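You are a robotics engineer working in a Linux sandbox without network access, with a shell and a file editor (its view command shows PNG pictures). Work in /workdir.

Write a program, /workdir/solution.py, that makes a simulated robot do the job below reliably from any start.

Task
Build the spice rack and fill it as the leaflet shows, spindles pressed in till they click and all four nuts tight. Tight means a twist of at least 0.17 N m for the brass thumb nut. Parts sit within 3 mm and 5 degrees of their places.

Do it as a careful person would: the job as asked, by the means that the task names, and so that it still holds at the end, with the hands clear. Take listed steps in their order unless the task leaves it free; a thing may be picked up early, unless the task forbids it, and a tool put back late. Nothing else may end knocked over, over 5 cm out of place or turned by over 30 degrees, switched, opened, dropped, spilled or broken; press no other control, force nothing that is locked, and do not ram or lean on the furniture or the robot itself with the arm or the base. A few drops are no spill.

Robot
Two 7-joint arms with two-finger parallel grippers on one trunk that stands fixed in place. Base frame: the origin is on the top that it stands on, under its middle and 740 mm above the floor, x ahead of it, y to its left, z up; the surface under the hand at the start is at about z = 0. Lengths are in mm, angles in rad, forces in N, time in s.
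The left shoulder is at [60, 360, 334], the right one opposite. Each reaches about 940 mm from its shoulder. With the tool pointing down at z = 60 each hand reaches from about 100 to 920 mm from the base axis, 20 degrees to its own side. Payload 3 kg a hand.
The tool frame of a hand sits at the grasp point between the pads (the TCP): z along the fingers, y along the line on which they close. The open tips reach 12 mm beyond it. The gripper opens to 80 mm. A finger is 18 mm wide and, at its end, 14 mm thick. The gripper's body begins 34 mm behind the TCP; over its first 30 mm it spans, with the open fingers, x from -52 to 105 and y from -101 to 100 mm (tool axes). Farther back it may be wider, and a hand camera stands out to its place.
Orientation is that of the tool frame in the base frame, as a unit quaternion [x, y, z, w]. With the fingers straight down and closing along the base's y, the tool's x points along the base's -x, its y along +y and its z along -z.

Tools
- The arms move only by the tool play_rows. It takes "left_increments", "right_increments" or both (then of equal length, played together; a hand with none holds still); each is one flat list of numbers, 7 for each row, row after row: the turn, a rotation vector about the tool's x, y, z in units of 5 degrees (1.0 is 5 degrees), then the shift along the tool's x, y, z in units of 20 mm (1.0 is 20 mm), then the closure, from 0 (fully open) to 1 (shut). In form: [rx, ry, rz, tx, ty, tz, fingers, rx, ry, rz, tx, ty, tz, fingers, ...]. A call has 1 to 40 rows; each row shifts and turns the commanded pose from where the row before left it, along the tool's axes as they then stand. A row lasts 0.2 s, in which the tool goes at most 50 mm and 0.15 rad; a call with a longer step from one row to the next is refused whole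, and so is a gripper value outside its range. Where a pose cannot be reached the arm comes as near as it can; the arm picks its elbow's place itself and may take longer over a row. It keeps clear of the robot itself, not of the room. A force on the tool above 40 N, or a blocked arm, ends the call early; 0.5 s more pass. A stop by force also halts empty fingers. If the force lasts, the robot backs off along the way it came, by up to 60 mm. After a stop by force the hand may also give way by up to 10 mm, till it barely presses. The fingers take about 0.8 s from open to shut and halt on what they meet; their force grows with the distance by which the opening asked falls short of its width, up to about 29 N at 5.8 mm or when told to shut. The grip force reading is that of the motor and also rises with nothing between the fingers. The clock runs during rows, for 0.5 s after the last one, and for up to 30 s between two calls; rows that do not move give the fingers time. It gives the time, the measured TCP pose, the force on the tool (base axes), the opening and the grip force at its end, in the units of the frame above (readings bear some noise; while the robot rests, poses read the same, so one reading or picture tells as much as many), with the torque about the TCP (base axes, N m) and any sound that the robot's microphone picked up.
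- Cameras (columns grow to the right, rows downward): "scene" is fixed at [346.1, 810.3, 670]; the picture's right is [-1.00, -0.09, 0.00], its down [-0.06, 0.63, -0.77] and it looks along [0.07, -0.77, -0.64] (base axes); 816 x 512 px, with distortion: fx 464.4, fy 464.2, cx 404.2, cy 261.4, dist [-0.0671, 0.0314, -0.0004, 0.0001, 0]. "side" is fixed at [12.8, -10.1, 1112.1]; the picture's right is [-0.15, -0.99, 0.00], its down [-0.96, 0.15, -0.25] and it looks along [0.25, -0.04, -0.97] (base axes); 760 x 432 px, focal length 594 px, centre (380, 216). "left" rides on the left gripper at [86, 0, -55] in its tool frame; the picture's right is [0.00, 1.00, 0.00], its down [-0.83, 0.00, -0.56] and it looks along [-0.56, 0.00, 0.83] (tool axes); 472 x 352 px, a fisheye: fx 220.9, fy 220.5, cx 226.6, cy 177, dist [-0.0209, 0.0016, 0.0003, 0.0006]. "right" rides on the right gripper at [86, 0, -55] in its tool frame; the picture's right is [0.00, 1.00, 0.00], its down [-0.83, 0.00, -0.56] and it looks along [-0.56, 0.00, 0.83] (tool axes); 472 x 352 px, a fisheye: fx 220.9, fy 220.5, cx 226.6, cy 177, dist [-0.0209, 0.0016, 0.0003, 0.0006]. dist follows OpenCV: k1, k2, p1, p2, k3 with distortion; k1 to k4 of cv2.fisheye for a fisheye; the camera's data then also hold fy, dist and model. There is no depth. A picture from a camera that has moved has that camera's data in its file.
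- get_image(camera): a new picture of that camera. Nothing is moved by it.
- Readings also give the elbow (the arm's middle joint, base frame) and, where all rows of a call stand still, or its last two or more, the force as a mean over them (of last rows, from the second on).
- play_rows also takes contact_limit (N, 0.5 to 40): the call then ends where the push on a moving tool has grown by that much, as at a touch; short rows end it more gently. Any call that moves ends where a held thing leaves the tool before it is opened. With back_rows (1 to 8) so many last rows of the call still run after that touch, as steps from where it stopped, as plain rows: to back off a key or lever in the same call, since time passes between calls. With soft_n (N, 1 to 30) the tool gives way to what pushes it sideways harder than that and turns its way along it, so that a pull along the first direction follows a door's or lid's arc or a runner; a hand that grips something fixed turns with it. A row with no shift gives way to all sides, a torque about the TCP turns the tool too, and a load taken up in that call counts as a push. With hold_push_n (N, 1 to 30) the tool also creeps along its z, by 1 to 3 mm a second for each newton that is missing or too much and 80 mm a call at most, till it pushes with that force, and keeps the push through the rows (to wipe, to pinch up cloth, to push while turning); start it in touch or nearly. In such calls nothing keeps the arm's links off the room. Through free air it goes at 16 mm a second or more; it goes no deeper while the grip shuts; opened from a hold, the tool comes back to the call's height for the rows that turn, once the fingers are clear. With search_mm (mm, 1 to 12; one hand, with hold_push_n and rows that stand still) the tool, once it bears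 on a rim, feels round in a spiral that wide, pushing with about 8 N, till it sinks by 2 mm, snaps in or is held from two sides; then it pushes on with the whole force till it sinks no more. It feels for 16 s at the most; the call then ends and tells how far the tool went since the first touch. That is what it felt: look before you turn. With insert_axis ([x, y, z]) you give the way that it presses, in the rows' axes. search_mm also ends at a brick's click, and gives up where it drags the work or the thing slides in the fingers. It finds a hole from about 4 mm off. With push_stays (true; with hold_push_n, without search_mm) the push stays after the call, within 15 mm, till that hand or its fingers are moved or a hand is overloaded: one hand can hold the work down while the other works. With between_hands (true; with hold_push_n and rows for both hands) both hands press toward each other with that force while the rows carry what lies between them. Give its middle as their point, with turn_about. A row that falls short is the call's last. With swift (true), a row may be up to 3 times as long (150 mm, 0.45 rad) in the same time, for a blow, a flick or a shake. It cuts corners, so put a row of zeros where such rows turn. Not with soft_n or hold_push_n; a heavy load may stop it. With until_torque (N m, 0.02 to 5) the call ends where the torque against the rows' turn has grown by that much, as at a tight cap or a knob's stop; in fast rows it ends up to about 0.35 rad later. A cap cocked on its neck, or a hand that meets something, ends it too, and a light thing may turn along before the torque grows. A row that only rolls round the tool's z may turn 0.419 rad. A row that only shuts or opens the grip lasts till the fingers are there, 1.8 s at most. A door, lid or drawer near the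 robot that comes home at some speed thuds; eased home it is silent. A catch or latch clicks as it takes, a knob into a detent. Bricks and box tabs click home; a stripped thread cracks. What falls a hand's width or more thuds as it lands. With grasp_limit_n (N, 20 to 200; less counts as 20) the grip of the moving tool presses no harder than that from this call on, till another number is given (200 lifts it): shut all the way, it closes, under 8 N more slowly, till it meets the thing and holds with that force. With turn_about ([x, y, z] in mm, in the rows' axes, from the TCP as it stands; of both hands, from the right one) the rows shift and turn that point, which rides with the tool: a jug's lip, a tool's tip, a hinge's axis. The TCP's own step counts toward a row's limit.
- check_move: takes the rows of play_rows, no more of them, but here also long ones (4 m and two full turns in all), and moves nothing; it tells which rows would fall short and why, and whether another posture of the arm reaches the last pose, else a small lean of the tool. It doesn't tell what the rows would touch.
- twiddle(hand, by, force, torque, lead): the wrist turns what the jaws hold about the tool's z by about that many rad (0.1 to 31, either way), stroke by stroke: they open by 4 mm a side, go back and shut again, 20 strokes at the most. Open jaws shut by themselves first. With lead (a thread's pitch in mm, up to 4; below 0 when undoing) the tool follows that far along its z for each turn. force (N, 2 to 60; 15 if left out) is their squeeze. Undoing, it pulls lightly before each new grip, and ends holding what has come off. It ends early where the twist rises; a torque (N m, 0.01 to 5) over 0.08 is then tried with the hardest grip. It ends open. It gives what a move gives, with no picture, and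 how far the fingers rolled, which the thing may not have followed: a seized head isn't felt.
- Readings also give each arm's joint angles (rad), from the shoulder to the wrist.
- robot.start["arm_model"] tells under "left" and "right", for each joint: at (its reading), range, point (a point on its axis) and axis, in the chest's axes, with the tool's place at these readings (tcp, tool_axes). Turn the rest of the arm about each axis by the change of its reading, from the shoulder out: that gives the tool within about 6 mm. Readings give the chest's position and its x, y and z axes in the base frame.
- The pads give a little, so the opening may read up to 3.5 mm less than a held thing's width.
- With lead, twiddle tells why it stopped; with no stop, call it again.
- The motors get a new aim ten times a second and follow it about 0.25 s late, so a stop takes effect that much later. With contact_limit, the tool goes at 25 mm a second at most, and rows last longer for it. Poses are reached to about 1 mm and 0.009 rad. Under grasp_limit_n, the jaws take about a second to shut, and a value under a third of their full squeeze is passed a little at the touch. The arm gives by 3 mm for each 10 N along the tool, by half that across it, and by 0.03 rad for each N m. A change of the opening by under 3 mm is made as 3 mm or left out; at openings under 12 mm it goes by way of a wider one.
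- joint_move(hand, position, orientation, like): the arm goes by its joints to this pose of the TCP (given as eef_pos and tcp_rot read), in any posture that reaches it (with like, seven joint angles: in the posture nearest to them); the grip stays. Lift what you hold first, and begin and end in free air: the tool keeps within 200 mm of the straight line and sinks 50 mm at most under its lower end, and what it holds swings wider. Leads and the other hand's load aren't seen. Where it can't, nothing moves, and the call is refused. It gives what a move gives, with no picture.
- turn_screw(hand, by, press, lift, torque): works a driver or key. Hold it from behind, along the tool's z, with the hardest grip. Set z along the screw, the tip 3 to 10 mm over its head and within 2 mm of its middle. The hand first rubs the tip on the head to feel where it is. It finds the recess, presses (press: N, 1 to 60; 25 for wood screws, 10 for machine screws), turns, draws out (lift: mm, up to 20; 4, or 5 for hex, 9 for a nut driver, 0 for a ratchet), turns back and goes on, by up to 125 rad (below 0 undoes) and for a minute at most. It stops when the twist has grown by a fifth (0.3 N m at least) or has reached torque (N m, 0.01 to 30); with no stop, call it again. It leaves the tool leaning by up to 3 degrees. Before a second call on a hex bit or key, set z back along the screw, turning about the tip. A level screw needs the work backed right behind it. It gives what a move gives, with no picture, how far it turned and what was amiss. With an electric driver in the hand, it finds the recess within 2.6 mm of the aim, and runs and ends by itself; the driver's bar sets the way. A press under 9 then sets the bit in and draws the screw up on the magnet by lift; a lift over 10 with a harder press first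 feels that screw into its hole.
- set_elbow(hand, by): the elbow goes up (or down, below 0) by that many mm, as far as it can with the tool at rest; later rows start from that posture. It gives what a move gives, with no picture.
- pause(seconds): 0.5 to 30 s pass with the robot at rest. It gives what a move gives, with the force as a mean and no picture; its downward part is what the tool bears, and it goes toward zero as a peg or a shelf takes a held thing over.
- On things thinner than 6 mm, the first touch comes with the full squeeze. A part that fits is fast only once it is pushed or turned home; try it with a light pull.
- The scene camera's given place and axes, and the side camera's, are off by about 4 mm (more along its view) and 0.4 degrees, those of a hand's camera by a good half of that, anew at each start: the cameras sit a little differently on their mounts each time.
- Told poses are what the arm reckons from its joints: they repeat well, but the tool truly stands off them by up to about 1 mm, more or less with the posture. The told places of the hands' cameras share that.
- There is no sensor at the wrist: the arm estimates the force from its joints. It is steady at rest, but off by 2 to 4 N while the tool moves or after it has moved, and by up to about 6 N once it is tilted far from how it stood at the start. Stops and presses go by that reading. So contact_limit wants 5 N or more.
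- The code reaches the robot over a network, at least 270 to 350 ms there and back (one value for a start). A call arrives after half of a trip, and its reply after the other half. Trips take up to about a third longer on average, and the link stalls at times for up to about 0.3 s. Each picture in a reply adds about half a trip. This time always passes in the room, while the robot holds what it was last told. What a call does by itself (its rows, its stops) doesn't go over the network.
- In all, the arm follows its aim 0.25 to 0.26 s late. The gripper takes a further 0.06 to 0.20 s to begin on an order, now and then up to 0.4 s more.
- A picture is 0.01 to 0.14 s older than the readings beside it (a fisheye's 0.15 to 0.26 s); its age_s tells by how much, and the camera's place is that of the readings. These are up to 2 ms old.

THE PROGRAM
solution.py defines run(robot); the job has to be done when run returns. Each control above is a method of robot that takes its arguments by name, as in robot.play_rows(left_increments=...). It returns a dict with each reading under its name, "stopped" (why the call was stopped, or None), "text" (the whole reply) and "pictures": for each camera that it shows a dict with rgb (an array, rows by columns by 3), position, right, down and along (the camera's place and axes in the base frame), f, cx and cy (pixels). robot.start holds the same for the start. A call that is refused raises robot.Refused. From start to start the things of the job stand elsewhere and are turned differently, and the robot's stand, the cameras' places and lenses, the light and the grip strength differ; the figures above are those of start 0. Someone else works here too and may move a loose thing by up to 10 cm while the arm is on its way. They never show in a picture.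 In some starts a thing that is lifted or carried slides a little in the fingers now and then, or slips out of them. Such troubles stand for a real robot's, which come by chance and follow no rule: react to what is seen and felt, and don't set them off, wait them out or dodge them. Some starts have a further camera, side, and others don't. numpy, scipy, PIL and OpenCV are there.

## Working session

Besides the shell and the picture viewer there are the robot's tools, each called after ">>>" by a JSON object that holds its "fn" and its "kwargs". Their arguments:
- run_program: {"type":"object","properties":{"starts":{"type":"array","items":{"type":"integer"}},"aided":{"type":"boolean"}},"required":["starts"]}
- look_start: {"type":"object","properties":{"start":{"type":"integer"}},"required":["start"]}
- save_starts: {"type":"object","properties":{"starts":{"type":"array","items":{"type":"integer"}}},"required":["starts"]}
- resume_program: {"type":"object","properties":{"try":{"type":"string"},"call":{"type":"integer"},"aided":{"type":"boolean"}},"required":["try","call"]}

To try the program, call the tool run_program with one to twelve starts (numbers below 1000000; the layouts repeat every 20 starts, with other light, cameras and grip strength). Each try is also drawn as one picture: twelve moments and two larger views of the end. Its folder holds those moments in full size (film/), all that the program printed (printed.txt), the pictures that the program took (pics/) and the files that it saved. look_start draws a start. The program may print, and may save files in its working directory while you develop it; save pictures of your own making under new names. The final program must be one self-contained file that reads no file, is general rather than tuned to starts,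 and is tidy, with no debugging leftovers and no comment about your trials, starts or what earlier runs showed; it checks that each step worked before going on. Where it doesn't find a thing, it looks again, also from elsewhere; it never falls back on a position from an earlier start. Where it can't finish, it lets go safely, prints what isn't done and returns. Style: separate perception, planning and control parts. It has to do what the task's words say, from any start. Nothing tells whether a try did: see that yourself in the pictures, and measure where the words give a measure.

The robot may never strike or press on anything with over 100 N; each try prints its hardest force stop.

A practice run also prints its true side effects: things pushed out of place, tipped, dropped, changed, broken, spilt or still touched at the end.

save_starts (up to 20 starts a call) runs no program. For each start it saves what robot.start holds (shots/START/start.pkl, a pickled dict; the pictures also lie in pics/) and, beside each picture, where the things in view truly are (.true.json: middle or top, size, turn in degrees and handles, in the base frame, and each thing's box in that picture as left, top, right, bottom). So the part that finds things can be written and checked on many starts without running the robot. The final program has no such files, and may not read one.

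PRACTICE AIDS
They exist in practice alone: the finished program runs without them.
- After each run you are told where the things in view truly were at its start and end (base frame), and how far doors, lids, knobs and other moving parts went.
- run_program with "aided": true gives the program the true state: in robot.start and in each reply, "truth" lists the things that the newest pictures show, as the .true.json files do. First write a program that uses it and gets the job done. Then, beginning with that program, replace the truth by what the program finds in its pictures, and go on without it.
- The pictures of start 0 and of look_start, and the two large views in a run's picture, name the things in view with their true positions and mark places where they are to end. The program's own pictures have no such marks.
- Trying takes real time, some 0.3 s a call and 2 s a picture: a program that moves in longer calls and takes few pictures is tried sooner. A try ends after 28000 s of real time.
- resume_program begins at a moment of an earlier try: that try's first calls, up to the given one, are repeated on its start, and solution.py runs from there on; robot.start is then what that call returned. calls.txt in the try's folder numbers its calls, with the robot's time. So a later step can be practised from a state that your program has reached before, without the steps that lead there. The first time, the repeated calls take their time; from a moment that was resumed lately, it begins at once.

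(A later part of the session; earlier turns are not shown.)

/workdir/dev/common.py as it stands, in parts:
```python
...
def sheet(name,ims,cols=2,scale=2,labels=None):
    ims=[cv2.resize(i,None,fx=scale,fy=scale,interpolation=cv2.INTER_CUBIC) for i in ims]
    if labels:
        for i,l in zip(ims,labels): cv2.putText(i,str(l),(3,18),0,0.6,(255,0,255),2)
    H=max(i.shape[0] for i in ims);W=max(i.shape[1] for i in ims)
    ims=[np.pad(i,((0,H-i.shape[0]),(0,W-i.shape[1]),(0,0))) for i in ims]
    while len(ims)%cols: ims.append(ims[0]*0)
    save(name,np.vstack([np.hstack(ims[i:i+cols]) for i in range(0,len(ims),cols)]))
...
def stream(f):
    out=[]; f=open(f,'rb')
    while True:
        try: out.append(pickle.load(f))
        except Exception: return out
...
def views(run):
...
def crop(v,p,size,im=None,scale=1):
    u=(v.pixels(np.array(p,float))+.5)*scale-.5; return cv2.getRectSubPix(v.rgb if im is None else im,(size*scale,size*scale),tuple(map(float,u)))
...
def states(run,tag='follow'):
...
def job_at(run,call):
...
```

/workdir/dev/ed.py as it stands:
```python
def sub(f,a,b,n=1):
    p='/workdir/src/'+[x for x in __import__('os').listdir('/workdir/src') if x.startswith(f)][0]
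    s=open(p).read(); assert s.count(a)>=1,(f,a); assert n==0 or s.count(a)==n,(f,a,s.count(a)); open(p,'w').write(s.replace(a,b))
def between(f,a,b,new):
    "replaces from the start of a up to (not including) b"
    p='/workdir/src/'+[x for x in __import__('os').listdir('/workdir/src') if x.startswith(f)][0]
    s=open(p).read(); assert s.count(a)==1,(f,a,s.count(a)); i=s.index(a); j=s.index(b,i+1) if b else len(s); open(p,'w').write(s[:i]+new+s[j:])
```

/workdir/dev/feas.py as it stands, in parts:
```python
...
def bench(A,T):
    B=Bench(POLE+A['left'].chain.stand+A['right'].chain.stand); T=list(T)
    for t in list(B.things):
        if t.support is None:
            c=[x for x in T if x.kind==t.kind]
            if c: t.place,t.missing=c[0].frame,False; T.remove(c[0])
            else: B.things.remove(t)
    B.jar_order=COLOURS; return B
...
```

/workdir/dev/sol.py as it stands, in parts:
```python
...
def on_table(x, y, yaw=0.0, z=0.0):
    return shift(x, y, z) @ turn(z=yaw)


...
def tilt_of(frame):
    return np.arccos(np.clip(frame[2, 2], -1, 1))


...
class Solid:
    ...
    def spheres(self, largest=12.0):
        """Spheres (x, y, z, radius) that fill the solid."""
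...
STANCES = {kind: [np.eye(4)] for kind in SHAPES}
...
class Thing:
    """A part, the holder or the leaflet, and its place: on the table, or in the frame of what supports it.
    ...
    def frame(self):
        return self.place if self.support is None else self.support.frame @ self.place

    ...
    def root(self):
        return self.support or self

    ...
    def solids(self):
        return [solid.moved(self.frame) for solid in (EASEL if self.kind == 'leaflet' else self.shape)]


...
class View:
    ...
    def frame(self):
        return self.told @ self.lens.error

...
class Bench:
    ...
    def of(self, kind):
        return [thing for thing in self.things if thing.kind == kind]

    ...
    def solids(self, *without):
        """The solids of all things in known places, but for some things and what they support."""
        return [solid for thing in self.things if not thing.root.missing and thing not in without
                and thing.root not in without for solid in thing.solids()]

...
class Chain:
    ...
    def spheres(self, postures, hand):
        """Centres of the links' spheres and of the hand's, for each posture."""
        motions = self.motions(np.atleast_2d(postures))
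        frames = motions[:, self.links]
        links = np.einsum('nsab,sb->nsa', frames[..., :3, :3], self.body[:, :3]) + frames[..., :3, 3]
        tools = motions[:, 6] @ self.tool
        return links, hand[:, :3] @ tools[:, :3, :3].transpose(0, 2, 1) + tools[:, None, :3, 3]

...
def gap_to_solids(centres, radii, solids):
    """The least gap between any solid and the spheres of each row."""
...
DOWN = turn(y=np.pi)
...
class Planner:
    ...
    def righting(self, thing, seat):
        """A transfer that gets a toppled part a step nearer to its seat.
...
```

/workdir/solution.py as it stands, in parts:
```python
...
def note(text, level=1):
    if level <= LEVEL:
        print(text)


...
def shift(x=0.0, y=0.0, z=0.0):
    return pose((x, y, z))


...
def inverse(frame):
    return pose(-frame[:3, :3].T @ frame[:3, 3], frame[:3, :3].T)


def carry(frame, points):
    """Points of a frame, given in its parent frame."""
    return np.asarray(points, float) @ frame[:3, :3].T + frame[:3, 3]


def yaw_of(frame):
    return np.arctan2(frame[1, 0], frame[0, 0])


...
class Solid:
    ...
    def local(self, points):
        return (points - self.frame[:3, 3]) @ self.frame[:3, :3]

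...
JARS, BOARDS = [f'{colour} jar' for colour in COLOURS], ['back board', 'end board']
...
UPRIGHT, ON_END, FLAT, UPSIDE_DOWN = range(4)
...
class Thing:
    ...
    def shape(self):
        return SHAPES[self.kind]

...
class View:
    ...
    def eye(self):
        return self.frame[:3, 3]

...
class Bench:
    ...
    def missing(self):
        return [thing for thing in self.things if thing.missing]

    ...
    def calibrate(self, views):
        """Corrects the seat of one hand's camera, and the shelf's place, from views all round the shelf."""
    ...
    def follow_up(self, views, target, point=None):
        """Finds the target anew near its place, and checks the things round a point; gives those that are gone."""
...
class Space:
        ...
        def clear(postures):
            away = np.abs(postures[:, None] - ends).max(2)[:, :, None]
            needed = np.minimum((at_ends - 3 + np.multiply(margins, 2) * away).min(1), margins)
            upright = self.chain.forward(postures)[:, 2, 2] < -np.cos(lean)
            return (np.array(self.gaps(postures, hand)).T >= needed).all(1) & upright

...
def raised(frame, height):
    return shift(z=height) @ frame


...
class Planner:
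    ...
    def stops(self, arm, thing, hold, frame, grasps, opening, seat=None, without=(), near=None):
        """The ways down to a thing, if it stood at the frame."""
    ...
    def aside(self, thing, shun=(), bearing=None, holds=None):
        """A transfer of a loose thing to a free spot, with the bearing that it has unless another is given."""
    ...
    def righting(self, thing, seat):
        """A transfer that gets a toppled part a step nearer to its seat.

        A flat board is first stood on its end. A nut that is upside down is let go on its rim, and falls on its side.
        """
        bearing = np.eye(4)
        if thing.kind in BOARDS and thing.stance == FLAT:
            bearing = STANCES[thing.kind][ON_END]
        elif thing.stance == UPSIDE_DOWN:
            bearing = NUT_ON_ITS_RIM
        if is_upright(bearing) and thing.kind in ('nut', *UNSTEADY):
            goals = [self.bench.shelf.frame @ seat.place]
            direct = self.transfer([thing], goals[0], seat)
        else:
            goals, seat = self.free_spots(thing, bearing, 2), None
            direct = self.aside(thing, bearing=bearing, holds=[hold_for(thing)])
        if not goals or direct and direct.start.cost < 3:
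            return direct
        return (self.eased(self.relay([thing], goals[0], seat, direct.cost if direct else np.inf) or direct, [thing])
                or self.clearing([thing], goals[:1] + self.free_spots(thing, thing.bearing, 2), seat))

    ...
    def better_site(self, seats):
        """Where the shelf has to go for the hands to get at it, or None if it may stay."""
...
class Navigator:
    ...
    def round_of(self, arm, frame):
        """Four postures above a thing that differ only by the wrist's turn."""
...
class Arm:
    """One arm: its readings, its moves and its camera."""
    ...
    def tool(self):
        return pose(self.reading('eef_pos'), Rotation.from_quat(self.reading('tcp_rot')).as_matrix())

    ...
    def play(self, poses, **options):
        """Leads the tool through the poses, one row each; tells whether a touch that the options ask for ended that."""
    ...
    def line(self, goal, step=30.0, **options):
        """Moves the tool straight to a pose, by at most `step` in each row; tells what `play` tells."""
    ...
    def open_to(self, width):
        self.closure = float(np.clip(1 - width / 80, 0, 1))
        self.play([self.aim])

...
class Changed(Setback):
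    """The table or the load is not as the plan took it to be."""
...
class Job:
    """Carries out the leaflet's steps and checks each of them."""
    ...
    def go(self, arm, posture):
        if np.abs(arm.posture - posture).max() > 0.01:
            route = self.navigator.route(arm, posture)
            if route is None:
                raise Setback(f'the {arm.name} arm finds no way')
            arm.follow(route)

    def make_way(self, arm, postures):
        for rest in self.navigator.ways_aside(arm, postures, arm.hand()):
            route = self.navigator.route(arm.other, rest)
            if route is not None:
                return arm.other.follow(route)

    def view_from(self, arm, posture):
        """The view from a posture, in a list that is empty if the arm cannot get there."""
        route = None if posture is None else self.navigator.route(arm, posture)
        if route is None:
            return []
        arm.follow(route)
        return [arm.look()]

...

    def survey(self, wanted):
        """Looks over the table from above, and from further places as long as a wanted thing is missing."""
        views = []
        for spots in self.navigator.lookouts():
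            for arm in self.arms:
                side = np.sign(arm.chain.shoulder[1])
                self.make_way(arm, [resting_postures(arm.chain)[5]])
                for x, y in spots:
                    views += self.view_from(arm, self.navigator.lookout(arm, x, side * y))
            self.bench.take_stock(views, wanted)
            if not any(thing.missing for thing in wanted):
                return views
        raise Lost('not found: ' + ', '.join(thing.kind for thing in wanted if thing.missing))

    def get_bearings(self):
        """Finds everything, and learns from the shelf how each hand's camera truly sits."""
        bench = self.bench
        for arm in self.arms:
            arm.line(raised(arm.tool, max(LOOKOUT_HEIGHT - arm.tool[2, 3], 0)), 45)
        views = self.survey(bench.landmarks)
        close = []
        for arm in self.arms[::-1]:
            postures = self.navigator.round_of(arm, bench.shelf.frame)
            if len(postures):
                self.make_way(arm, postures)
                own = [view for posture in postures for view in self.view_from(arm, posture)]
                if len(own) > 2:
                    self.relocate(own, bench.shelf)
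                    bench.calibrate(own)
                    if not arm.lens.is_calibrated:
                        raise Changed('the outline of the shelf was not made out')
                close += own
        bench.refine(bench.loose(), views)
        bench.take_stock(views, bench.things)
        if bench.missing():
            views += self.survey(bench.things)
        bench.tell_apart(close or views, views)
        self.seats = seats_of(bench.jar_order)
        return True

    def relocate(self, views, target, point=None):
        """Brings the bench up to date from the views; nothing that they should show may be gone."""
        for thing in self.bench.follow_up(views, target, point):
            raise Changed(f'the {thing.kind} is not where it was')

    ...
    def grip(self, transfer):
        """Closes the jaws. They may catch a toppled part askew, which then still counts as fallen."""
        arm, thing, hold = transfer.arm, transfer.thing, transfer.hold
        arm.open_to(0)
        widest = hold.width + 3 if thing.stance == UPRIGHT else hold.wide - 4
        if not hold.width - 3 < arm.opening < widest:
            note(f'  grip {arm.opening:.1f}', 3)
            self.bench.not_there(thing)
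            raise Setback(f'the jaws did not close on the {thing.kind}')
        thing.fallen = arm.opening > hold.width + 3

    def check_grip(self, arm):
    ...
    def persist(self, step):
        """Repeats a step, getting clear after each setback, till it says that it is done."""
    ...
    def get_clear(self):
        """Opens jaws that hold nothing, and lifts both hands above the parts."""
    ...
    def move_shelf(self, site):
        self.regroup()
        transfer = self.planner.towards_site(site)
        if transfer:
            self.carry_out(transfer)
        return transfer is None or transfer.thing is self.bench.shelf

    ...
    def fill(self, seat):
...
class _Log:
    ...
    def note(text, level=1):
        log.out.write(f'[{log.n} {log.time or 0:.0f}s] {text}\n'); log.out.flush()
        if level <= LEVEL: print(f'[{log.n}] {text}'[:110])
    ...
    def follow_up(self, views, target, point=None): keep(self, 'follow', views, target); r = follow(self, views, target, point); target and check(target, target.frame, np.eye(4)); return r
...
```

```bash
cd /workdir/dev && cat > u4.py <<'E'
from common import *
import sys
run,lo,hi=sys.argv[1],int(sys.argv[2]),int(sys.argv[3]); p=np.array(eval(sys.argv[4]),float); size=int(sys.argv[5]) if len(sys.argv)>5 else 120
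V,A,st=views(run); vs=[v for v in V if lo<=v.call<=hi]
vs=sorted(vs,key=lambda v:np.linalg.norm(v.eye-p))[:8]
sheet('o.png',[crop(v,p,size) for v in vs],4,360/size,[f'{v.call} {np.linalg.norm(v.eye-p):.0f}' for v in vs])
E
python u4.py 030_start92 113 306 "(253,19,25)" 90; sed -n '1,/^class Bench/p' ../src/c2_search.py
```

```text
# ======================================================================================================
# Perception: searching the table
# ======================================================================================================

CELL = 4.0
WHOLE_TABLE = ((-90, 690), (-780, 780))


class Search:
    """Maps of where some views show things standing on the table, with what is known already left out.

    A spot lies under a thing only if the whole column over it has the thing's colour, so that even a
    single view gives a footprint.
    """

    def __init__(self, views, fixed, area=WHOLE_TABLE):
        self.views = views
        self.grid = np.stack(np.meshgrid(*(np.arange(*span, CELL) for span in area)), -1)
        self.sight = {view: view.sight(view.hand(4.0) + fixed, view.limbs) for view in views}
        self.unexplained = {view: np.ones_like(self.sight[view], bool) for view in views}
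        self.rays, self.images = {}, {}

    def leave_out(self, solids):
        for view in self.views:
            sight = view.sight(solids)
            self.sight[view] = np.minimum(self.sight[view], sight)
            self.unexplained[view] &= sight == FAR

    def _slice(self, view, z, colour):
        """For the grid at a height: whether the view can tell, the colour's likeness and the table's."""
        if (view, z) not in self.rays:
            points = np.dstack([self.grid, np.full(self.grid.shape[:2], z)])
            pixels = np.clip(np.round(view.pixels(points)), 0, view.lens.size - 1)
            self.rays[view, z] = ((pixels[..., 1] * view.lens.size[0] + pixels[..., 0]).astype(np.int32),
                                  np.linalg.norm(points - view.eye, axis=-1).astype(np.int16))
        for name in (colour, 'table'):
            if (view, name) not in self.images:
                self.images[view, name] = view.likeness(name)
        pixels, distances = self.rays[view, z]
        seen = self.sight[view].take(pixels) > distances
        if colour == 'warm':
            seen &= self.unexplained[view].take(pixels)
        return seen, self.images[view, colour].take(pixels), seen * self.images[view, 'table'].take(pixels)

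    def footprints(self, colour, low, high):
        """Near 1 where the colour fills the heights from low to high, near -1 on bare table."""
        heights = sorted({round(z) for z in np.linspace(low, high, 2 + int((high - low) / 25))})
        total, weight = 0.0, 0.03
        for view in self.views:
            seen, like, bare = zip(*(self._slice(view, z, colour) for z in heights))
            seen, like, bare = np.min(seen, 0), np.min(like, 0), np.max(bare, 0)
            nearness = np.float32(300) / self.rays[view, heights[0]][1]
            nearness *= nearness * nearness
            total = total + nearness * (seen * like - bare)
            weight = weight + nearness * np.maximum(seen, bare)
        return (total / weight).astype(np.float32)

    def peaks(self, scores, count, spacing):
        """The indices of the highest scores that lie at least the spacing apart."""
        scores, found = scores.copy(), []
        for _ in range(count):
            found.append(np.unravel_index(scores.argmax(), scores.shape))
            scores[np.linalg.norm(self.grid - self.grid[found[-1]], axis=-1) < spacing] = -np.inf
        return found

    def candidates(self, shape, count, widest_yaw, before=None):
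        """The likeliest poses of a shape on the table, each with a score up to 1; last comes the pose that it had before."""
        bulk = [solid for solid in shape if solid.extent[0] * solid.extent[1] > 70] or shape[:1]
        solids = [solid for solid in bulk if solid.colour]
        spans = [s.frame[2, 3] + (s.half[0] * np.array([0.2, 0.6]) if s.is_round and not is_upright(s.frame)
                                  else (s.extent[2] - 2) * np.array([-1, 1])) for s in solids]
        maps = [self.footprints(solid.colour, *span) for solid, span in zip(solids, spans)]
        ground = self.footprints(solids[0].colour, 2, np.max(spans))
        reach = max(np.linalg.norm(solid.frame[:2, 3]) + np.linalg.norm(solid.extent[:2]) for solid in bulk)
        steps = CELL * np.arange(-int(reach / CELL) - 5, int(reach / CELL) + 6)
        spots = np.stack([*np.meshgrid(steps, steps), np.zeros((len(steps),) * 2)], -1)
        turns = 0 if all(s.is_round and is_upright(s.frame) for s in solids) else int(widest_yaw * (reach + 13) / 7)
        yaws = (0 if before is None else yaw_of(before)) + np.arange(-turns, max(turns, 1)) * widest_yaw / max(turns, 1)

        def mean_over(area, values):
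            return cv2.filter2D(values, -1, (area / area.sum()).astype(np.float32), borderType=cv2.BORDER_CONSTANT)

        scores = []
        for yaw in yaws:
            turned = carry(turn(z=-yaw), spots)
            distances = {solid: solid.distance(turned + (0, 0, solid.frame[2, 3])) for solid in bulk}
            cores = [distances[solid] < -min(4, 0.4 * solid.extent[:2].min()) for solid in solids]
            inside = np.average([mean_over(*pair) for pair in zip(cores, maps)], 0, [core.sum() ** 0.5 for core in cores])
            around = -mean_over(np.abs(np.min(list(distances.values()), 0) - 8) < 5, ground)
            scores.append(np.minimum(inside, (inside + 2 * around) / 3))
        best, which = np.max(scores, 0), np.argmax(scores, 0)
        offers = [(best[i], on_table(*self.grid[i], yaws[which[i]])) for i in self.peaks(best, count, 20)]
        if before is not None:
            offers.append((scores[turns].flat[np.linalg.norm(self.grid - before[:2, 3], axis=-1).argmin()], before))
        return offers

    def _jar_pattern(self, colour, frames):
        """How plainly the views show a lying jar at each of the frames: its lid's colour, and its label's dark edges."""
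        angles = np.linspace(-1.2, 1.2, 5)
        normals = np.column_stack([-np.cos(angles), np.sin(angles), 0 * angles])
        lid_edge_label = np.array([(79.5, 88.5), (25.5, 53.5), (31, 48)])
        rings = 22 * normals + np.multiply.outer(lid_edge_label, (0, 0, 1))[:, :, None]
        points = np.einsum('fij,kraj->kfrai', frames[:, :3, :3], rings) + frames[:, None, None, :3, 3]
        normals = (normals @ frames[:, :3, :3].transpose(0, 2, 1))[:, None]
        total, weight = np.zeros((2, len(frames), 2)), 0.3
        for view in self.views:
            if view.shows(points[0, 0, 0, 2], -30):
                ranges, pixels = np.linalg.norm(view.eye - points, axis=-1), view.pixels(points)
                seen = (sample(self.sight[view], pixels) > ranges) & (((view.eye - points) * normals).sum(-1) > 0.2 * ranges)
                seen = np.array([seen[0], seen[1] & seen[2]]) * (300 / ranges[:2]) ** 3
                edge, label = sample(view.relative()[..., 2].copy(), pixels[1:])
                total += (seen * [sample(view.likeness(colour), pixels[0]), label - edge]).sum(-1)
                weight = weight + seen.sum(-1)
        return (0.7, 0.8) @ (total / weight).mean(-1)

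    def lying_jars(self, colour, count):
        """The likeliest footings of a jar that lies, each with a score up to about 1."""
        lids, offers = cv2.blur(self.footprints(colour, 26, 35), (3, 3)), []
        for peak in self.peaks(lids, count, 30):
            lid = on_table(*self.grid[peak])
            for step, yaws in ((4, np.arange(-24, 24) * np.pi / 24), (1.5, np.arange(-4, 5) * 0.025)):
                near = np.array([lid @ on_table(x * step, y * step, yaw) for x in range(-3, 4) for y in range(-3, 4) for yaw in yaws])
                scores = self._jar_pattern(colour, near @ shift(-38) @ STANCES[f'{colour} jar'][ON_END])
                lid = near[scores.argmax()]
            offers.append((scores.max(), lid @ shift(-38)))
        return sorted(offers, key=lambda offer: -offer[0])

    def diagram(self):
        """A score, the leaflet's pose, and the colours of its row of jar lids from left to right."""
        height, pitch = DIAGRAM_DISCS[0, 2], DIAGRAM_DISCS[1, 0] - DIAGRAM_DISCS[0, 0]
        maps = {colour: cv2.GaussianBlur(self.footprints(colour, height, height), (0, 0), 1.2) for colour in COLOURS}
        best = (-np.inf, None, None)
        for red, green in itertools.product(*(self.peaks(maps[colour], 8, 25) for colour in ('red', 'green'))):
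            for order in itertools.permutations(COLOURS):
                step = (self.grid[green] - self.grid[red]) / (order.index('green') - order.index('red'))
                row = self.grid[red] + np.outer(np.arange(4) - order.index('red'), step)
                facing = step[0] * row[0, 1] > step[1] * row[0, 0]
                if facing and abs(np.linalg.norm(step) - pitch) < 7:
                    cells = (row - self.grid[0, 0]) / CELL
                    score = np.mean([sample(maps[colour], cell[None, None])[0, 0] for colour, cell in zip(order, cells)])
                    if score > best[0]:
                        middle = on_table(*row.mean(0), np.arctan2(step[1], step[0]))
                        best = (score, middle @ shift(*-DIAGRAM_DISCS.mean(0)[:2]), order)
        return best


def darkness(views, frame, spots, plain_spots, others):
    """By how much some spots of a part look darker than others that pair with them, as a logarithm."""
    total, weight = 0.0, 1e-30
    points = carry(frame, [spots, plain_spots])
    for view in views:
        ranges = np.linalg.norm(points[0] - view.eye, axis=-1)
        weights = view.sees(points, others).all(0) * ((view.eye[2] - points[0, :, 2]) / ranges ** 2) ** 4
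        values = np.log(sample(view.relative()[..., 0].copy(), view.pixels(points)) + 0.05)
        total, weight = total + weights @ (values[1] - values[0]), weight + weights.sum()
    return total / weight


def explained_area(views, solids, others):
    """How many pixels show wood or brass where a thing's solids would show it, less those that do not."""
    total, middle = 0.0, np.mean([solid.frame[:3, 3] for solid in solids], 0)
    for view in views:
        reach = int(90 * view.lens.focal[0] / np.linalg.norm(middle - view.eye))
        pixels = np.round(view.pixels(middle)) + np.mgrid[-reach:reach, -reach:reach].reshape(2, -1).T
        rays = view.lens.rays(pixels) @ view.frame[:3, :3].T
        kept = np.isfinite(nearest_hit(view.eye, rays, solids)) & view.shows(view.eye + rays)
        kept[kept] = np.isinf(nearest_hit(view.eye, rays[kept], others + view.hand()))
        columns, rows = pixels[kept].astype(int).T
        total += (2 * view.likeness('warm')[rows, columns] - 1).sum()
    return total


def bare_share(views, solid, others):
    """The share of a solid's top in whose place the views show bare table."""
    spans = np.maximum(solid.half[:2] * (0.7 if solid.is_round else 1) - 4, 0)
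    grid = np.meshgrid(*(np.linspace(-span, span, int(span / 6) + 2) for span in spans), solid.half[2] - 3)
    points = carry(solid.frame, np.stack(grid, -1).reshape(-1, 3))
    total, weight = 0.0, 0.2
    for view in views:
        seen = view.sees(points, others) * np.minimum(250 / np.linalg.norm(points - view.eye, axis=1), 1) ** 3
        if seen.any():
            total += (seen * sample(view.likeness('table'), view.pixels(points)[None])[0]).mean()
            weight += seen.mean()
    return total / weight


class Bench:
```

View /workdir/dev/o.png

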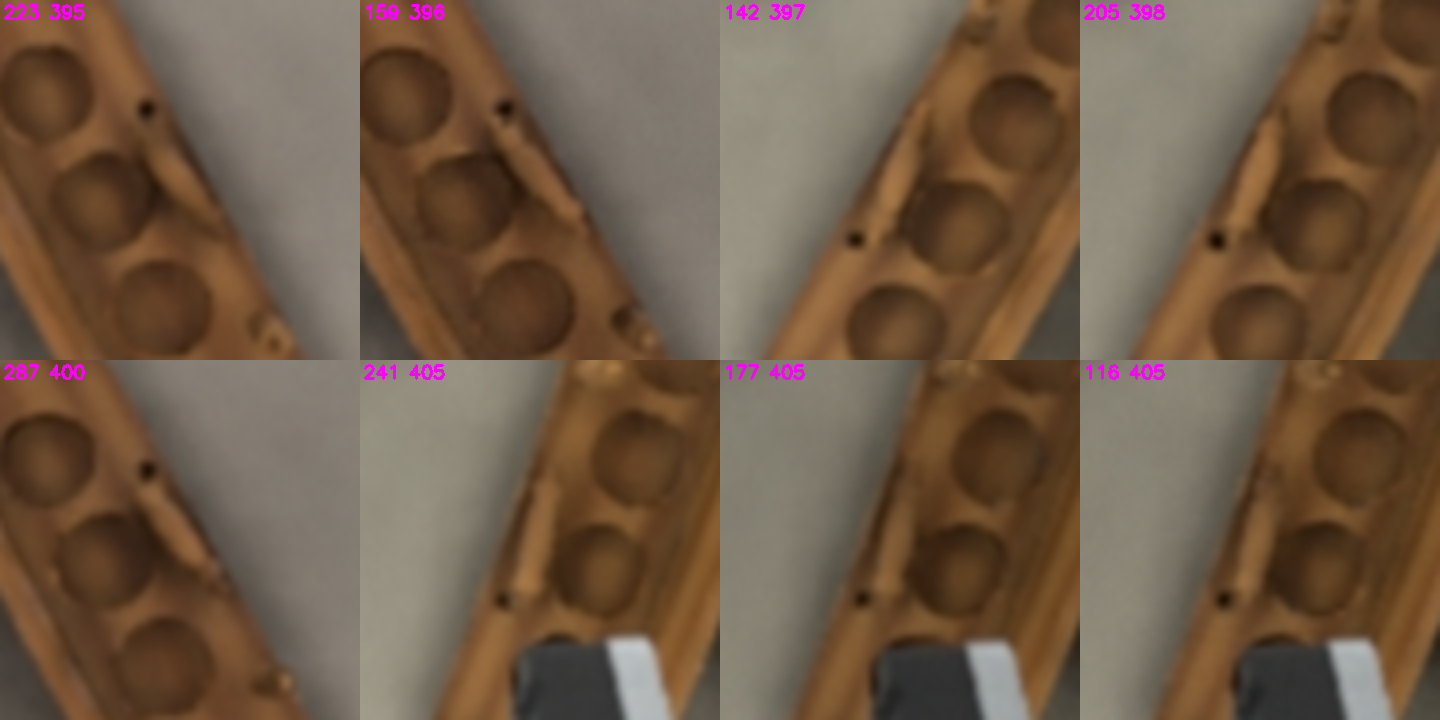

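```bash
cd /workdir && cat src/c0_cameras.py src/c1_fit.py
```

```text
# ======================================================================================================
# Perception: cameras
# ======================================================================================================

FAR = 5000.0


def camera_pose(picture):
    axes = np.column_stack([picture['right'], picture['down'], picture['along']])
    return pose(picture['position'], Rotation.from_matrix(axes).as_matrix())


class Lens:
    """A hand camera: its optics, its told seat on the tool, and the error found in that seat."""

    def __init__(self, picture, tool):
        self.focal = np.array([picture['f'], picture.get('fy', picture['f'])], float)
        self.centre = np.array([picture['cx'], picture['cy']], float)
        self.bend = np.array(picture.get('dist', np.zeros(4)), float)[:4]
        self.seats = [inverse(tool) @ camera_pose(picture)]
        self.error, self.is_calibrated = np.eye(4), False
        height, width = picture['rgb'].shape[:2]
        self.size = np.array([width, height])
        grid = np.stack(np.meshgrid(np.arange(0, width, 2), np.arange(0, height, 2)), -1) + 0.5
        self.grid_rays = self.rays(grid)
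        self.lit = self.grid_rays[..., 2] > np.cos(1.03)

    @property
    def seat(self):
        mean = np.mean(self.seats, 0)
        return pose(mean[:3, 3], Rotation.from_matrix(mean[:3, :3]).as_matrix())

    def spread(self, angle):
        square = angle * angle
        k = self.bend
        return 1 + square * (k[0] + square * (k[1] + square * (k[2] + square * k[3])))

    def pixels(self, points):
        radius = np.hypot(points[..., 0], points[..., 1]) + 1e-9
        angle = np.minimum(np.arctan2(radius, points[..., 2]), 1.6)
        return self.centre + self.focal * points[..., :2] * (angle * self.spread(angle) / radius)[..., None]

    def rays(self, pixels):
        flat = (pixels - self.centre) / self.focal
        angle = radius = np.linalg.norm(flat, axis=-1, keepdims=True)
        for _ in range(4):
            angle = radius / self.spread(angle)
        return np.concatenate([unit(flat) * np.sin(angle), np.cos(angle)], -1)


def ramp(values, low, high):
    return np.clip((values - low) / (high - low), 0, 1)


def sample(image, pixels):
    flat = pixels.reshape(-1, pixels.shape[-2], 2).astype(np.float32)
    return cv2.remap(image, flat, None, cv2.INTER_LINEAR).reshape(pixels.shape[:-1])


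def nearest_hit(eye, rays, solids):
    """How far each ray goes till it meets one of the solids."""
    depth = np.full(rays.shape[:-1], np.inf)
    for solid in solids:
        towards = solid.frame[:3, 3] - eye
        distance, radius = np.linalg.norm(towards), np.linalg.norm(solid.half)
        near = rays @ towards > (np.sqrt(distance ** 2 - radius ** 2) if distance > radius else -np.inf)
        if near.any():
            depth[near] = np.minimum(depth[near], solid.hit(eye, rays[near]))
    return depth


class View:
    """One picture of a hand camera, with colours taken relative to the table's.

    `limbs` are the spheres (x, y, z, radius) that the arms filled when it was taken, and `load` is the
    shape of what the hand held, in the tool frame.
    """

    def __init__(self, picture, lens, tool, opening, limbs, load=()):
        self.lens, self.opening, self.limbs, self.load = lens, opening, limbs, load
        self.told = camera_pose(picture)
        lens.seats.append(inverse(tool) @ self.told)
        self.tool = self.told @ inverse(lens.seat)
        self.rgb = picture['rgb']
        self.table_colour = self._table_colour()

    @property
    def frame(self):
        return self.told @ self.lens.error

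    @property
    def eye(self):
        return self.frame[:3, 3]

    def hand(self, margin=2.0, loaded=True):
        solids = hand_solids(self.opening) + list(self.load if loaded else ())
        return [solid.grown(margin).moved(self.tool) for solid in solids]

    def pixels(self, points, frame=None):
        frame = self.frame if frame is None else frame
        return self.lens.pixels((points - frame[:3, 3]) @ frame[:3, :3])

    def shows(self, points, border=3):
        pixels = self.pixels(points)
        within = ((pixels > border) & (pixels < self.lens.size - 1 - border)).all(-1)
        return within & (unit(points - self.eye) @ self.frame[:3, 2] > np.cos(1.04 - border / self.lens.focal[0]))

    def sees(self, points, solids):
        """Which points are in the picture with none of the solids, and no part of the hand, before them."""
        ranges = np.linalg.norm(points - self.eye, axis=-1)
        return self.shows(points) & (nearest_hit(self.eye, unit(points - self.eye), solids + self.hand()) > ranges - 2)

    def depth(self, solids, spheres=()):
        """Distance to the solids and spheres for every second pixel."""
        depth = nearest_hit(self.eye, self.lens.grid_rays @ self.frame[:3, :3].T, solids)
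        for sphere in spheres:
            towards = (sphere[:3] - self.eye) @ self.frame[:3, :3]
            edge = np.sqrt(max(towards @ towards - sphere[3] ** 2, 1.0))
            depth[(self.lens.grid_rays @ towards > edge) & (depth > edge)] = edge
        return depth

    def sight(self, solids, spheres=()):
        """How far each pixel sees before it comes near the solids or spheres."""
        depth = np.where(self.lens.lit, np.minimum(self.depth(solids, spheres), FAR), 0).astype(np.float32)
        depth = cv2.erode(depth, np.ones((3, 3), np.uint8), borderValue=0)
        return cv2.resize(depth, tuple(self.lens.size.tolist()), interpolation=cv2.INTER_NEAREST)

    def _table_colour(self):
        rays = self.lens.grid_rays @ self.frame[:3, :3].T
        ground = self.eye + rays * (self.eye[2] / np.maximum(-rays[..., 2:], 0.05))
        colours = cv2.resize(self.rgb, rays.shape[1::-1], interpolation=cv2.INTER_AREA).astype(float) + 1
        plain = (self.lens.lit & np.isinf(self.depth(self.hand(4.0))) & (colours.min(-1) > 45)
                 & (colours.max(-1) < 1.7 * colours.min(-1)))
        on_top = plain & (ground[..., 0] > -50) & (ground[..., 0] < 650) & (np.abs(ground[..., 1]) < 520)
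        chosen = colours[on_top if on_top.sum() > 1500 else plain if plain.any() else self.lens.lit]
        return np.median(chosen / chosen[:, 1:2], 0) * np.percentile(chosen[:, 1], 60)

    def relative(self, blur=0.6):
        return cv2.GaussianBlur((self.rgb / self.table_colour).astype(np.float32), (0, 0), blur) + 0.03

    def contrast(self, colour):
        """A picture that is about 0 on the table and about 1 on things of the colour."""
        red, green, blue = cv2.split(self.relative())
        if colour == 'green':
            return (green - red) / (green + red) / 0.38
        if colour == 'black':
            return (0.95 - np.maximum(red, green)) / 0.62
        return (red - blue) / (0.45 if colour == 'warm' else 0.7)

    def likeness(self, colour):
        """How surely each pixel is of the colour, from 0 to 1; 'warm' is wood, brass, red or yellow."""
        red, green, blue = cv2.split(self.relative())
        warmth, redness = np.log(red / blue), np.log(red / green)
        dark = ramp(0.56 - np.maximum(red, green) + np.clip(-warmth, 0, 0.2), 0, 0.14)
        if colour == 'table':
            return ramp(0.3 - np.abs(warmth), 0, 0.14) * ramp(0.16 - np.abs(redness), 0, 0.08) * (1 - dark)
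        if colour == 'warm':
            return cv2.morphologyEx(ramp(warmth, 0.25, 0.55) * ramp(redness, 0.0, 0.08), cv2.MORPH_CLOSE, np.ones((3, 3)))
        if colour == 'red':
            return ramp(redness, 0.35, 0.6) * ramp(redness - 0.65 * warmth, 0, 0.15)
        if colour == 'yellow':
            return ramp(warmth, 0.5, 0.85) * ramp(0.3 * warmth - redness, 0, 0.08) * ramp(redness, -0.1, 0)
        if colour == 'green':
            return ramp(-redness, 0.2, 0.38) * ramp(-warmth, -0.2, 0)
        return dark * ramp(0.15 - warmth, 0, 0.15) * ramp(redness, -0.35, -0.2)


# ======================================================================================================
# Perception: fitting the parts' outlines to pictures
# ======================================================================================================

def rim_of(solid, eye, spacing):
    """Points on the outline of a solid as seen from the eye, and the outline's direction at each."""
    o, half = solid.local(eye), solid.half
    points, tangents = [np.zeros((0, 3))], [np.zeros((0, 3))]

    def add_line(middle, axis, reach):
        count = int(np.clip(2 * reach / spacing, 1, 60))
        along = np.eye(3)[axis]
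        points.append(middle + ((np.arange(count) + 0.5) / count * 2 - 1)[:, None] * reach * 0.97 * along)
        tangents.append(np.tile(along, (count, 1)))

    if solid.is_round:
        angles = np.linspace(0, 2 * np.pi, int(np.clip(2 * np.pi * half[0] / spacing, 10, 60)), endpoint=False)
        out = np.column_stack([np.cos(angles), np.sin(angles), 0 * angles])
        for side in (-1, 1):
            edge = (out @ o > half[0]) != (side * o[2] > half[2])
            points.append(out[edge] * half[0] + (0, 0, side * half[2]))
            tangents.append(np.cross((0, 0, 1), out[edge]))
            if np.hypot(o[0], o[1]) > half[0]:
                angle = np.arctan2(o[1], o[0]) + side * np.arccos(half[0] / np.hypot(o[0], o[1]))
                add_line(half[0] * np.array([np.cos(angle), np.sin(angle), 0]), 2, half[2])
    else:
        for axis, first, second in ((0, 1, 2), (1, 2, 0), (2, 0, 1)):
            for a, b in ((1, 1), (1, -1), (-1, 1), (-1, -1)):
                if (a * o[first] > half[first]) != (b * o[second] > half[second]) and half[axis] > 1:
                    add_line(a * half[first] * np.eye(3)[first] + b * half[second] * np.eye(3)[second], axis, half[axis])
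    return carry(solid.frame, np.concatenate(points)), np.concatenate(tangents) @ solid.frame[:3, :3].T


class Edges:
    """Where a picture shows a thing's outline against the table, next to where the model has it."""

    def __init__(self, view, solids, others, reach, images):
        self.view = view
        eye, focal = view.eye, view.lens.focal[0]
        rows = [np.zeros((0, 7))]
        for solid in solids:
            if solid.colour is None:
                continue
            spacing = 2.5 * max(solid.distance(eye[None])[0], 60) / focal
            points, tangents = rim_of(solid, eye, spacing)
            outward = unit(np.cross(tangents, points - eye))
            outward *= np.sign(((points - solid.frame[:3, 3]) * outward).sum(1))[:, None]
            ranges = np.linalg.norm(points - eye, axis=1)
            rays = unit(unit(points - eye) + np.array([-2.5, 0.7, 2, 4])[:, None, None] / focal * outward)
            foreign = nearest_hit(eye, rays, others)
            clear = (view.shows(points, 4) & (foreign[0] > ranges) & np.isinf(foreign[1:]).all(0)
                     & np.isinf(nearest_hit(eye, rays[1:], solids)).all(0))
            if not clear.any():
                continue
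            points, tangents, outward = points[clear], tangents[clear], outward[clear]
            pixels = view.pixels(points)
            along = unit(view.pixels(points + 0.1 * tangents) - pixels)
            normals = view.pixels(points + 0.1 * outward) - pixels
            normals = unit(normals - (normals * along).sum(1, keepdims=True) * along)
            if (view, solid.colour) not in images:
                images[view, solid.colour] = view.contrast(solid.colour)
            offsets, found = self._search(images[view, solid.colour], pixels, normals, reach)
            rows.append(np.column_stack([points, normals, (normals * pixels).sum(1) + offsets, found]))
        rows = np.concatenate(rows)
        self.points, self.normals, self.places, self.found = rows[:, :3], rows[:, 3:5], rows[:, 5], rows[:, 6] > 0

    @staticmethod
    def _search(image, pixels, normals, reach):
        steps = np.arange(-reach - 3, reach + 3.1, 0.5)
        profiles = sample(image, pixels[:, None] + steps[:, None] * normals[:, None])
        inside, outside = (profiles[:, 1:-11] + profiles[:, 3:-9]) / 2, (profiles[:, 9:-3] + profiles[:, 11:-1]) / 2
        fall = profiles[:, 5:-7] - profiles[:, 7:-5]
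        merit = np.minimum(inside, 0.9) - 1.5 * np.abs(outside) + fall - 0.25 * np.abs(steps[6:-6]) / reach
        best, rows = merit.argmax(1), np.arange(len(pixels))
        window = best[:, None] + np.arange(2, 11)
        drops = np.maximum(profiles[rows[:, None], window - 1] - profiles[rows[:, None], window + 1], 0) ** 2
        offsets = (drops * steps[window]).sum(1) / (drops.sum(1) + 1e-9)
        return offsets, (inside - outside)[rows, best] > np.maximum(0.25, np.abs(outside[rows, best]) * 0.8)

    def misses(self, motion, camera):
        pixels = self.view.pixels(carry(motion, self.points), camera)
        return self.places - (self.normals * pixels).sum(1)


def small_motion(values):
    """A pose from three shifts and three turns, the turns in mm at a lever of 100 mm."""
    return pose(values[:3], Rotation.from_rotvec(np.asarray(values[3:]) / 100).as_matrix())


STANDING = (15, 15, 0, 0, 0, 15)
STANDING_ROUND = (15, 15, 0, 0, 0, 0)


class Fit:
    """The pose at which a shape's outline best matches the views.

    `freedom` tells how far each of the six ways of moving (about `pivot`) may be off. With `in_hand` the
    pose is relative to the tool. With `calibrate` the seat of the views' camera is corrected as well.
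    """

    def __init__(self, shape, frame, views, others, freedom, reaches=(8, 4, 2, 2), pivot=None, in_hand=False,
                 calibrate=False):
        self.frame, self.share, self.count = frame, 0.0, 0
        pivot = pose(frame[:3, 3]) if pivot is None else pivot
        limits = np.array([*freedom, *(np.array([3, 3, 3, 0.6, 0.6, 0.6]) * calibrate), 0.4], float)
        free = np.flatnonzero(limits)
        values, images = np.zeros(13), {}
        self.doubt = limits[:6].copy()
        lens, seat = views[0].lens, views[0].lens.error
        bases = [view.tool if in_hand else np.eye(4) for view in views]

        def motion(v):
            return pivot @ small_motion(v[:6]) @ inverse(pivot)

        for reach in reaches:
            undo = inverse(motion(values))
            edges = [Edges(view, [s.moved(base @ self.frame) for s in shape], others + view.hand(loaded=not in_hand),
                           reach, images) for view, base in zip(views, bases)]
            found = np.concatenate([e.found for e in edges])
            self.count = len(found)
            if found.sum() < 6:
                self.share = 0.0
                break

            def misses(v):
                step, error = motion(v) @ undo, seat @ small_motion(v[6:12])
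                return np.concatenate([e.misses(base @ step @ inverse(base), e.view.told @ error if calibrate else None)
                                       for e, base in zip(edges, bases)]) - v[12]

            now = misses(values)
            slopes = np.column_stack([(now - misses(values + 0.1 * np.eye(13)[i])) / 0.1 for i in free])
            change = np.zeros(len(free))
            for scale in (reach / 2, reach / 3, reach / 4, reach / 4):
                weights = found / (1 + ((now - slopes @ change) / scale) ** 2) ** 2
                normal = (slopes.T * weights) @ slopes + np.diag(limits[free] ** -2.0)
                change = np.linalg.solve(normal, (slopes.T * weights) @ now - values[free] / limits[free] ** 2)
            values[free] += change
            self.frame = motion(values) @ frame
            if calibrate:
                lens.error = seat @ small_motion(values[6:12])
            self.share = float(np.mean(found & (np.abs(now - slopes @ change) < 1.2)))
            spread = np.zeros(13)
            spread[free] = np.sqrt(np.diag(np.linalg.inv(normal)))
            self.doubt = spread[:6]
        self.values = values
```

```bash
cd /workdir/dev && cat > ms.py <<'E'
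"ms.py N SEED: spindles lying on the shelf that the planner gets at"
from common import *
import sol,sys,time,glob
from sol import *
sol.note=lambda *a:None
N,seed=int(sys.argv[1]),int(sys.argv[2])
runs=[d.split('/')[-1] for d in sorted(glob.glob('/workdir/runs/029*')+glob.glob('/workdir/runs/030*'))]
ok=0
for trial in range(N):
    rng=np.random.default_rng([seed,trial]); run=runs[rng.integers(len(runs))]; k=rng.integers(3)
    calls=[r[0] for r in stream(f'/workdir/runs/{run}/states.stream') if r[1]=='load' and r[3]=='spindle']
    J=job_at(run,calls[min(k,len(calls)-1)]); B=J.bench
    there=[t for t in B.of('spindle') if t.support is B.shelf]
    seat=[s for s in J.seats if s.kind=='spindle'][len(there)]
    t=Thing('spindle',None,B.shelf); t.missing=False; B.things.append(t)
    while True:
        c=seat.place[:2,3]+rng.normal(0,(35,28))
        if not(-46<c[1]<25): continue
        t.place=on_table(*c,rng.uniform(-np.pi,np.pi),18)@STANCES['spindle'][1]
        sp=np.concatenate([s.spheres() for s in t.solids()])
        if gap_to_solids(sp[None,:,:3],sp[:,3],[s for s in B.solids(t)][:]and [s for x in B.things if x is not t and x is not B.shelf and not x.root.missing for s in x.solids()]+B.shelf.solids()[1:])[0]>-1: break
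    t0=time.time(); tr=J.planner.righting(t,seat); ok+=tr is not None
    print(trial,run[4:],len(there),np.round(c),round(np.degrees(np.arctan2(t.place[1,2],t.place[0,2]))),tr and (tr.thing.kind,round(tr.cost,1),bool(tr.seat),round(float(tilt_of(DOWN@tr.start.frame@tr.grasp)),1),tr.hold.wide),'%.0fs'%(time.time()-t0),flush=True)
print(ok,N)
E
export OMP_NUM_THREADS=1 OPENBLAS_NUM_THREADS=1; timeout 570 python ms.py 24 0; grep -c . lmc1.txt; grep FAIL lmc1.txt | cut -c1-200
```

```text
0 start96 1 [ -5. -20.] -174 None 63s
1 start91 2 [125. -27.] -180 ('spindle', np.float64(5.4), False, 0.4, 30.8) 15s
2 start99 0 [-57. -33.] -7 ('spindle', np.float64(7.0), False, 0.5, 44.8) 32s
3 start91 2 [ 74. -21.] -66 None 21s
4 start89 2 [ 27. -28.] -19 None 30s
5 start93 1 [-18. -30.] -47 ('spindle', np.float64(3.5), True, 0.7, 30.8) 1s
6 start89 1 [8. 9.] 17 None 36s
7 start95 0 [-30. -25.] -8 ('spindle', np.float64(6.1), False, 0.1, 79.5) 37s
8 start86 2 [ 43. -29.] -152 None 40s
9 start85 1 [ 17. -23.] -37 ('spindle', np.float64(5.9), False, 0.1, 44.8) 31s
10 start86 1 [33. -2.] -64 ('spindle', np.float64(4.4), False, 0.3, 30.8) 7s
11 start83 1 [37. -6.] -172 None 45s
12 start98 1 [ -4. -45.] -104 ('spindle', np.float64(2.6), True, 0.8, 30.8) 1s
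13 start92 0 [-64. -17.] -36 ('spindle', np.float64(6.5), False, 0.2, 44.8) 24s
14 start106 1 [34. -8.] -70 ('spindle', np.float64(6.3), False, 0.2, 44.8) 30s
15 start93 1 [ 5. 13.] 174 ('spindle', np.float64(6.6), False, 0.4, 79.5) 27s
16 start83 2 [ 87. -30.] 148 ('spindle', np.float64(6.4), False, 0.4, 79.5) 20s
17 start80 1 [  0. -13.] -121 ('spindle', np.float64(5.3), False, 0.0, 44.8) 39s
18 start87 2 [ 19. -46.] -150 ('spindle', np.float64(6.3), False, 0.2, 79.5) 23s
19 start88 0 [-49. -40.] -153 ('spindle', np.float64(5.5), False, 0.2, 44.8) 30s
76
10 FAIL ['bored rail [[507, -1]]->[282, 1]'] Sshr0 grr5 162s
32 FAIL ['nut [[134, 439]]->[376, 388]'] Senr0 Snur0 Sshr2 60s
```

```bash
cd /workdir/dev && cat inject.py; python - <<'E'
from common import *
V,A,st=views('030_start92')
for v in V:
    if v.call in(223,): print([t for t in v.truth if 'spindle' in t['name']])
E
```

```text
_take = Job.take; _rng = None
ATTEMPTS = 7
CHANCE = {'back board': .6, 'spindle': .25, 'end board': .3, 'nut': .2, 'grooved rail': .15, 'bored rail': .15, **{j: .35 for j in JARS}}
def take(self, transfer):
    global _rng
    _rng = _rng or np.random.default_rng(int(self.arms[0].robot.start['pictures']['left']['rgb'].astype(int).sum()))
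    thing, arm = transfer.thing, transfer.arm
    first = thing.stance == UPRIGHT and not getattr(thing, 'tested', False) and transfer.seat is not None
    _take(self, transfer)
    if first:
        thing.tested = True
    if not first or _rng.uniform() > CHANCE.get(thing.kind, 0): return
    here, goal = arm.tool @ thing.place, transfer.end.frame
    for share in _rng.uniform(0.1, 0.7, 8):
        spot = pose(here[:3, 3] + share * (goal[:3, 3] - here[:3, 3]), here[:3, :3]); spot[2, 3] = 0
        if not self.planner.has_room(thing, spot) or self.bench.shelf.solids()[0].distance(spot[:3, 3]) < 70: continue
        stop = self.planner.stops(arm, thing, arm.hold, spot, inverse(thing.place)[None], arm.hold.loose, near=arm.posture)[0]
        if stop.cost < 2:
            self.make_way(arm, stop.postures); self.go(arm, stop.postures[0]); break
    with suppress(Setback):
        sign = _rng.choice([-1, 1])
        tilt = turn(x=sign * _rng.uniform(.15, .4)) if thing.kind in BOARDS else turn(y=sign * _rng.uniform(0, .15 if 'rail' in thing.kind else .45))
        arm.line(raised(arm.aim, _rng.uniform(0, 20)) @ tilt)
    note(f'INJECT {thing.kind} at {np.round(arm.tool[:3, 3])}', 2)
    arm.open_to(80); arm.play([arm.aim] * 3); arm.open_to(0)
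    self.check_grip(arm)
Job.take = take
_persist = Job.persist
def work(self):
    self.persist(self.get_bearings)
    site = self.planner.better_site(self.seats)
    with suppress(Setback):
        if site is not None: self.persist(lambda: self.move_shelf(site))
        self.persist(self.free_parts)
    broken = False
    for i, seat in enumerate(self.seats):
        if broken and i < 12: continue
        self.get_clear()
        try: self.persist(lambda: self.fill(seat))
        except Setback as e:
            note(f'GAVE UP {seat.kind}: {e}', 0)
            for arm in self.arms:
                self.get_clear()
                if arm.load: arm.open_to(70); arm.load = None
            for t in self.bench.missing(): self.bench.things.remove(t)
            for t in self.bench.loose():
                if t.stance != UPRIGHT: t.fitted = True
            if 3 < i < 8: broken = True
        self.misfits = 0
        for arm in self.arms: arm.chain.failed.clear()
Job.work = work
[{'name': 'gallery spindle', 'centre': [311.0, -252.0, 40.0], 'size': [14.0, 14.0, 68.0], 'yaw': -57.0, 'tilt': 0, 'foot_top_z': [6.0, 74.0]}, {'name': 'gallery spindle', 'centre': [253.0, 19.0, 25.0], 'size': [14.0, 14.0, 68.0], 'yaw': 9.0, 'tilt': 90, 'foot_top_z': [17.0, 33.0]}, {'name': 'gallery spindle', 'centre': [250.0, 95.0, 42.0], 'size': [14.0, 14.0, 68.0], 'yaw': -16.0, 'tilt': 0, 'foot_top_z': [8.0, 76.0]}]
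```

```bash
cd /workdir/dev && python - <<'E'
from ed import *
sub('h','''        for arm in self.arms[::-1]:
            postures = self.navigator.round_of(arm, bench.shelf.frame)
            if len(postures):
                self.make_way(arm, postures)
                own = [view for posture in postures for view in self.view_from(arm, posture)]
                if len(own) > 2:
                    self.relocate(own, bench.shelf)
                    bench.calibrate(own)
                    if not arm.lens.is_calibrated:
                        raise Changed('the outline of the shelf was not made out')
                close += own
''','''        for arm in self.arms[::-1]:
            own = self.views_all_round(arm, bench.shelf)
            if len(own) > 2:
                self.relocate(own, bench.shelf)
                bench.calibrate(own)
                if not arm.lens.is_calibrated:
                    raise Changed('the outline of the shelf was not made out')
            close += own
''')
sub('h','''    def survey(self, wanted):''','''    def views_all_round(self, arm, thing):
        postures = self.navigator.round_of(arm, thing.frame)
        if len(postures):
            self.make_way(arm, postures)
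        return [view for posture in postures for view in self.view_from(arm, posture)]

    def survey(self, wanted):''')
sub('f','''        bearing = np.eye(4)
        if thing.kind in BOARDS and thing.stance == FLAT:''','''        bearing = np.eye(4)
        if thing.support:
            return self.aside(thing)
        if thing.kind in BOARDS and thing.stance == FLAT:''')
sub('h','''        thing.fallen = arm.opening > hold.width + 3
''','''        thing.fallen = arm.opening > hold.width + 3 or thing.stance != UPRIGHT and thing.support is not None
''')
E
cat > dropsp.py <<'E'


import pickle as _pk
_insert = Job.insert; _rng = None; _count = [0]; _samples = open('tops.stream', 'wb')
def _truth_near(views, point):
    T = [t for v in views[::-1] for t in v.truth or [] if 'spindle' in t['name']]
    T = [t for t in T if t['tilt'] > 20] or T
    return min(T, key=lambda t: np.linalg.norm(np.array(t['centre'][:2]) - point[:2]) + 100 * (t['tilt'] < 20), default=None)
_look = Arm.look
def look(self):
    v = _look(self); v.truth = self.robot.truth; v.call = self.robot.n; return v
Arm.look = look
def insert(self, arm, seat):
    global _rng
    _rng = _rng or np.random.default_rng(int(self.arms[0].robot.start['pictures']['left']['rgb'].astype(int).sum()))
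    B, thing = self.bench, arm.load
    thing.drops = getattr(thing, 'drops', 0) + 1
    if seat.kind != 'spindle' or thing.drops > 4: return _insert(self, arm, seat)
    support = B.shelf if _rng.uniform() < .6 else B.holder
    for k in range(30):
        xy = seat.place[:2, 3] + (0, 15) + _rng.normal(0, (22, 10)) if support is B.shelf else np.array([_rng.uniform(-55, 55), _rng.uniform(30, 48)])
        if any(np.linalg.norm(xy - t.place[:2, 3]) < 22 for t in B.of('spindle') if t.support is support): continue
        stop = self.planner.stops(arm, thing, arm.hold, support.frame @ shift(*xy, 70), inverse(thing.place)[None], arm.hold.loose, near=arm.posture)[0]
        if stop.cost < 3: break
    else: return _insert(self, arm, seat)
    self.make_way(arm, stop.postures); self.go(arm, stop.postures[0])
    arm.line(raised(arm.aim, max(-_rng.uniform(25, 70), 100 - arm.aim[2, 3])))
    point = arm.tool[:3, 3]
    arm.open_to(50); arm.play([arm.aim] * 5); arm.load = None
    arm.line(raised(arm.aim, 60))
    views = self.views_all_round(arm, support) or self.views_all_round(arm.other, support)
    B.follow_up(views, support)
    t = _truth_near(views, point); local = carry(inverse(support.frame), np.array(t['centre'], float))
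    note(f'DROP over {support.kind} {np.round(xy)} -> {np.round(local)} tilt {t["tilt"]} yaw {t["yaw"] + 90 - np.degrees(yaw_of(support.frame)):.0f}', 2)
    _pk.dump(([v.call for v in views], support.kind, t), _samples); _samples.flush()
    thing.place, thing.support, thing.seat, thing.missing, thing.fallen = on_table(*point[:2]), None, None, True, True
    B.things.append(thing)
    TRUTH(self, thing, support, t, local, views)
    raise Changed('dropped')
def TRUTH(self, thing, support, t, local, views):
    top = support.shape[0].half[2] * 2
    if local[2] > 12 and t['tilt'] > 20:
        thing.place = on_table(*local[:2], np.radians(t['yaw'] + 90) - yaw_of(support.frame), top) @ STANCES['spindle'][1]
        thing.support, thing.missing, thing.fallen = support, False, False
Job.insert = insert
def work(self):
    self.persist(self.get_bearings)
    site = self.planner.better_site(self.seats)
    with suppress(Setback):
        if site is not None: self.persist(lambda: self.move_shelf(site))
    for i, seat in enumerate(self.seats[:4]):
        self.get_clear()
        try: self.persist(lambda: self.fill(seat))
        except Setback as e:
            note(f'GAVE UP {seat.kind}: {e}', 0)
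            for arm in self.arms:
                self.get_clear()
                if arm.load: arm.open_to(70); arm.load = None
            for t in self.bench.missing(): self.bench.things.remove(t)
            for t in self.bench.of('spindle'):
                if t.stance != UPRIGHT: t.fitted = True
        self.misfits = 0
        for arm in self.arms: arm.chain.failed.clear()
Job.work = work
ATTEMPTS = 7
E
cat build.sh; ./build.sh devlog dropsp; cd /workdir; python -c "import ast;ast.parse(open('solution.py').read())"
```

```text
#!/bin/bash
# usage: build.sh [tail files in dev/...]   (no args = final file)
cd /workdir; cat src/*.py > dev/sol.py; cp dev/sol.py solution.py
for f in "$@"; do cat dev/$f.py >> solution.py; done
python3 -m py_compile solution.py
```

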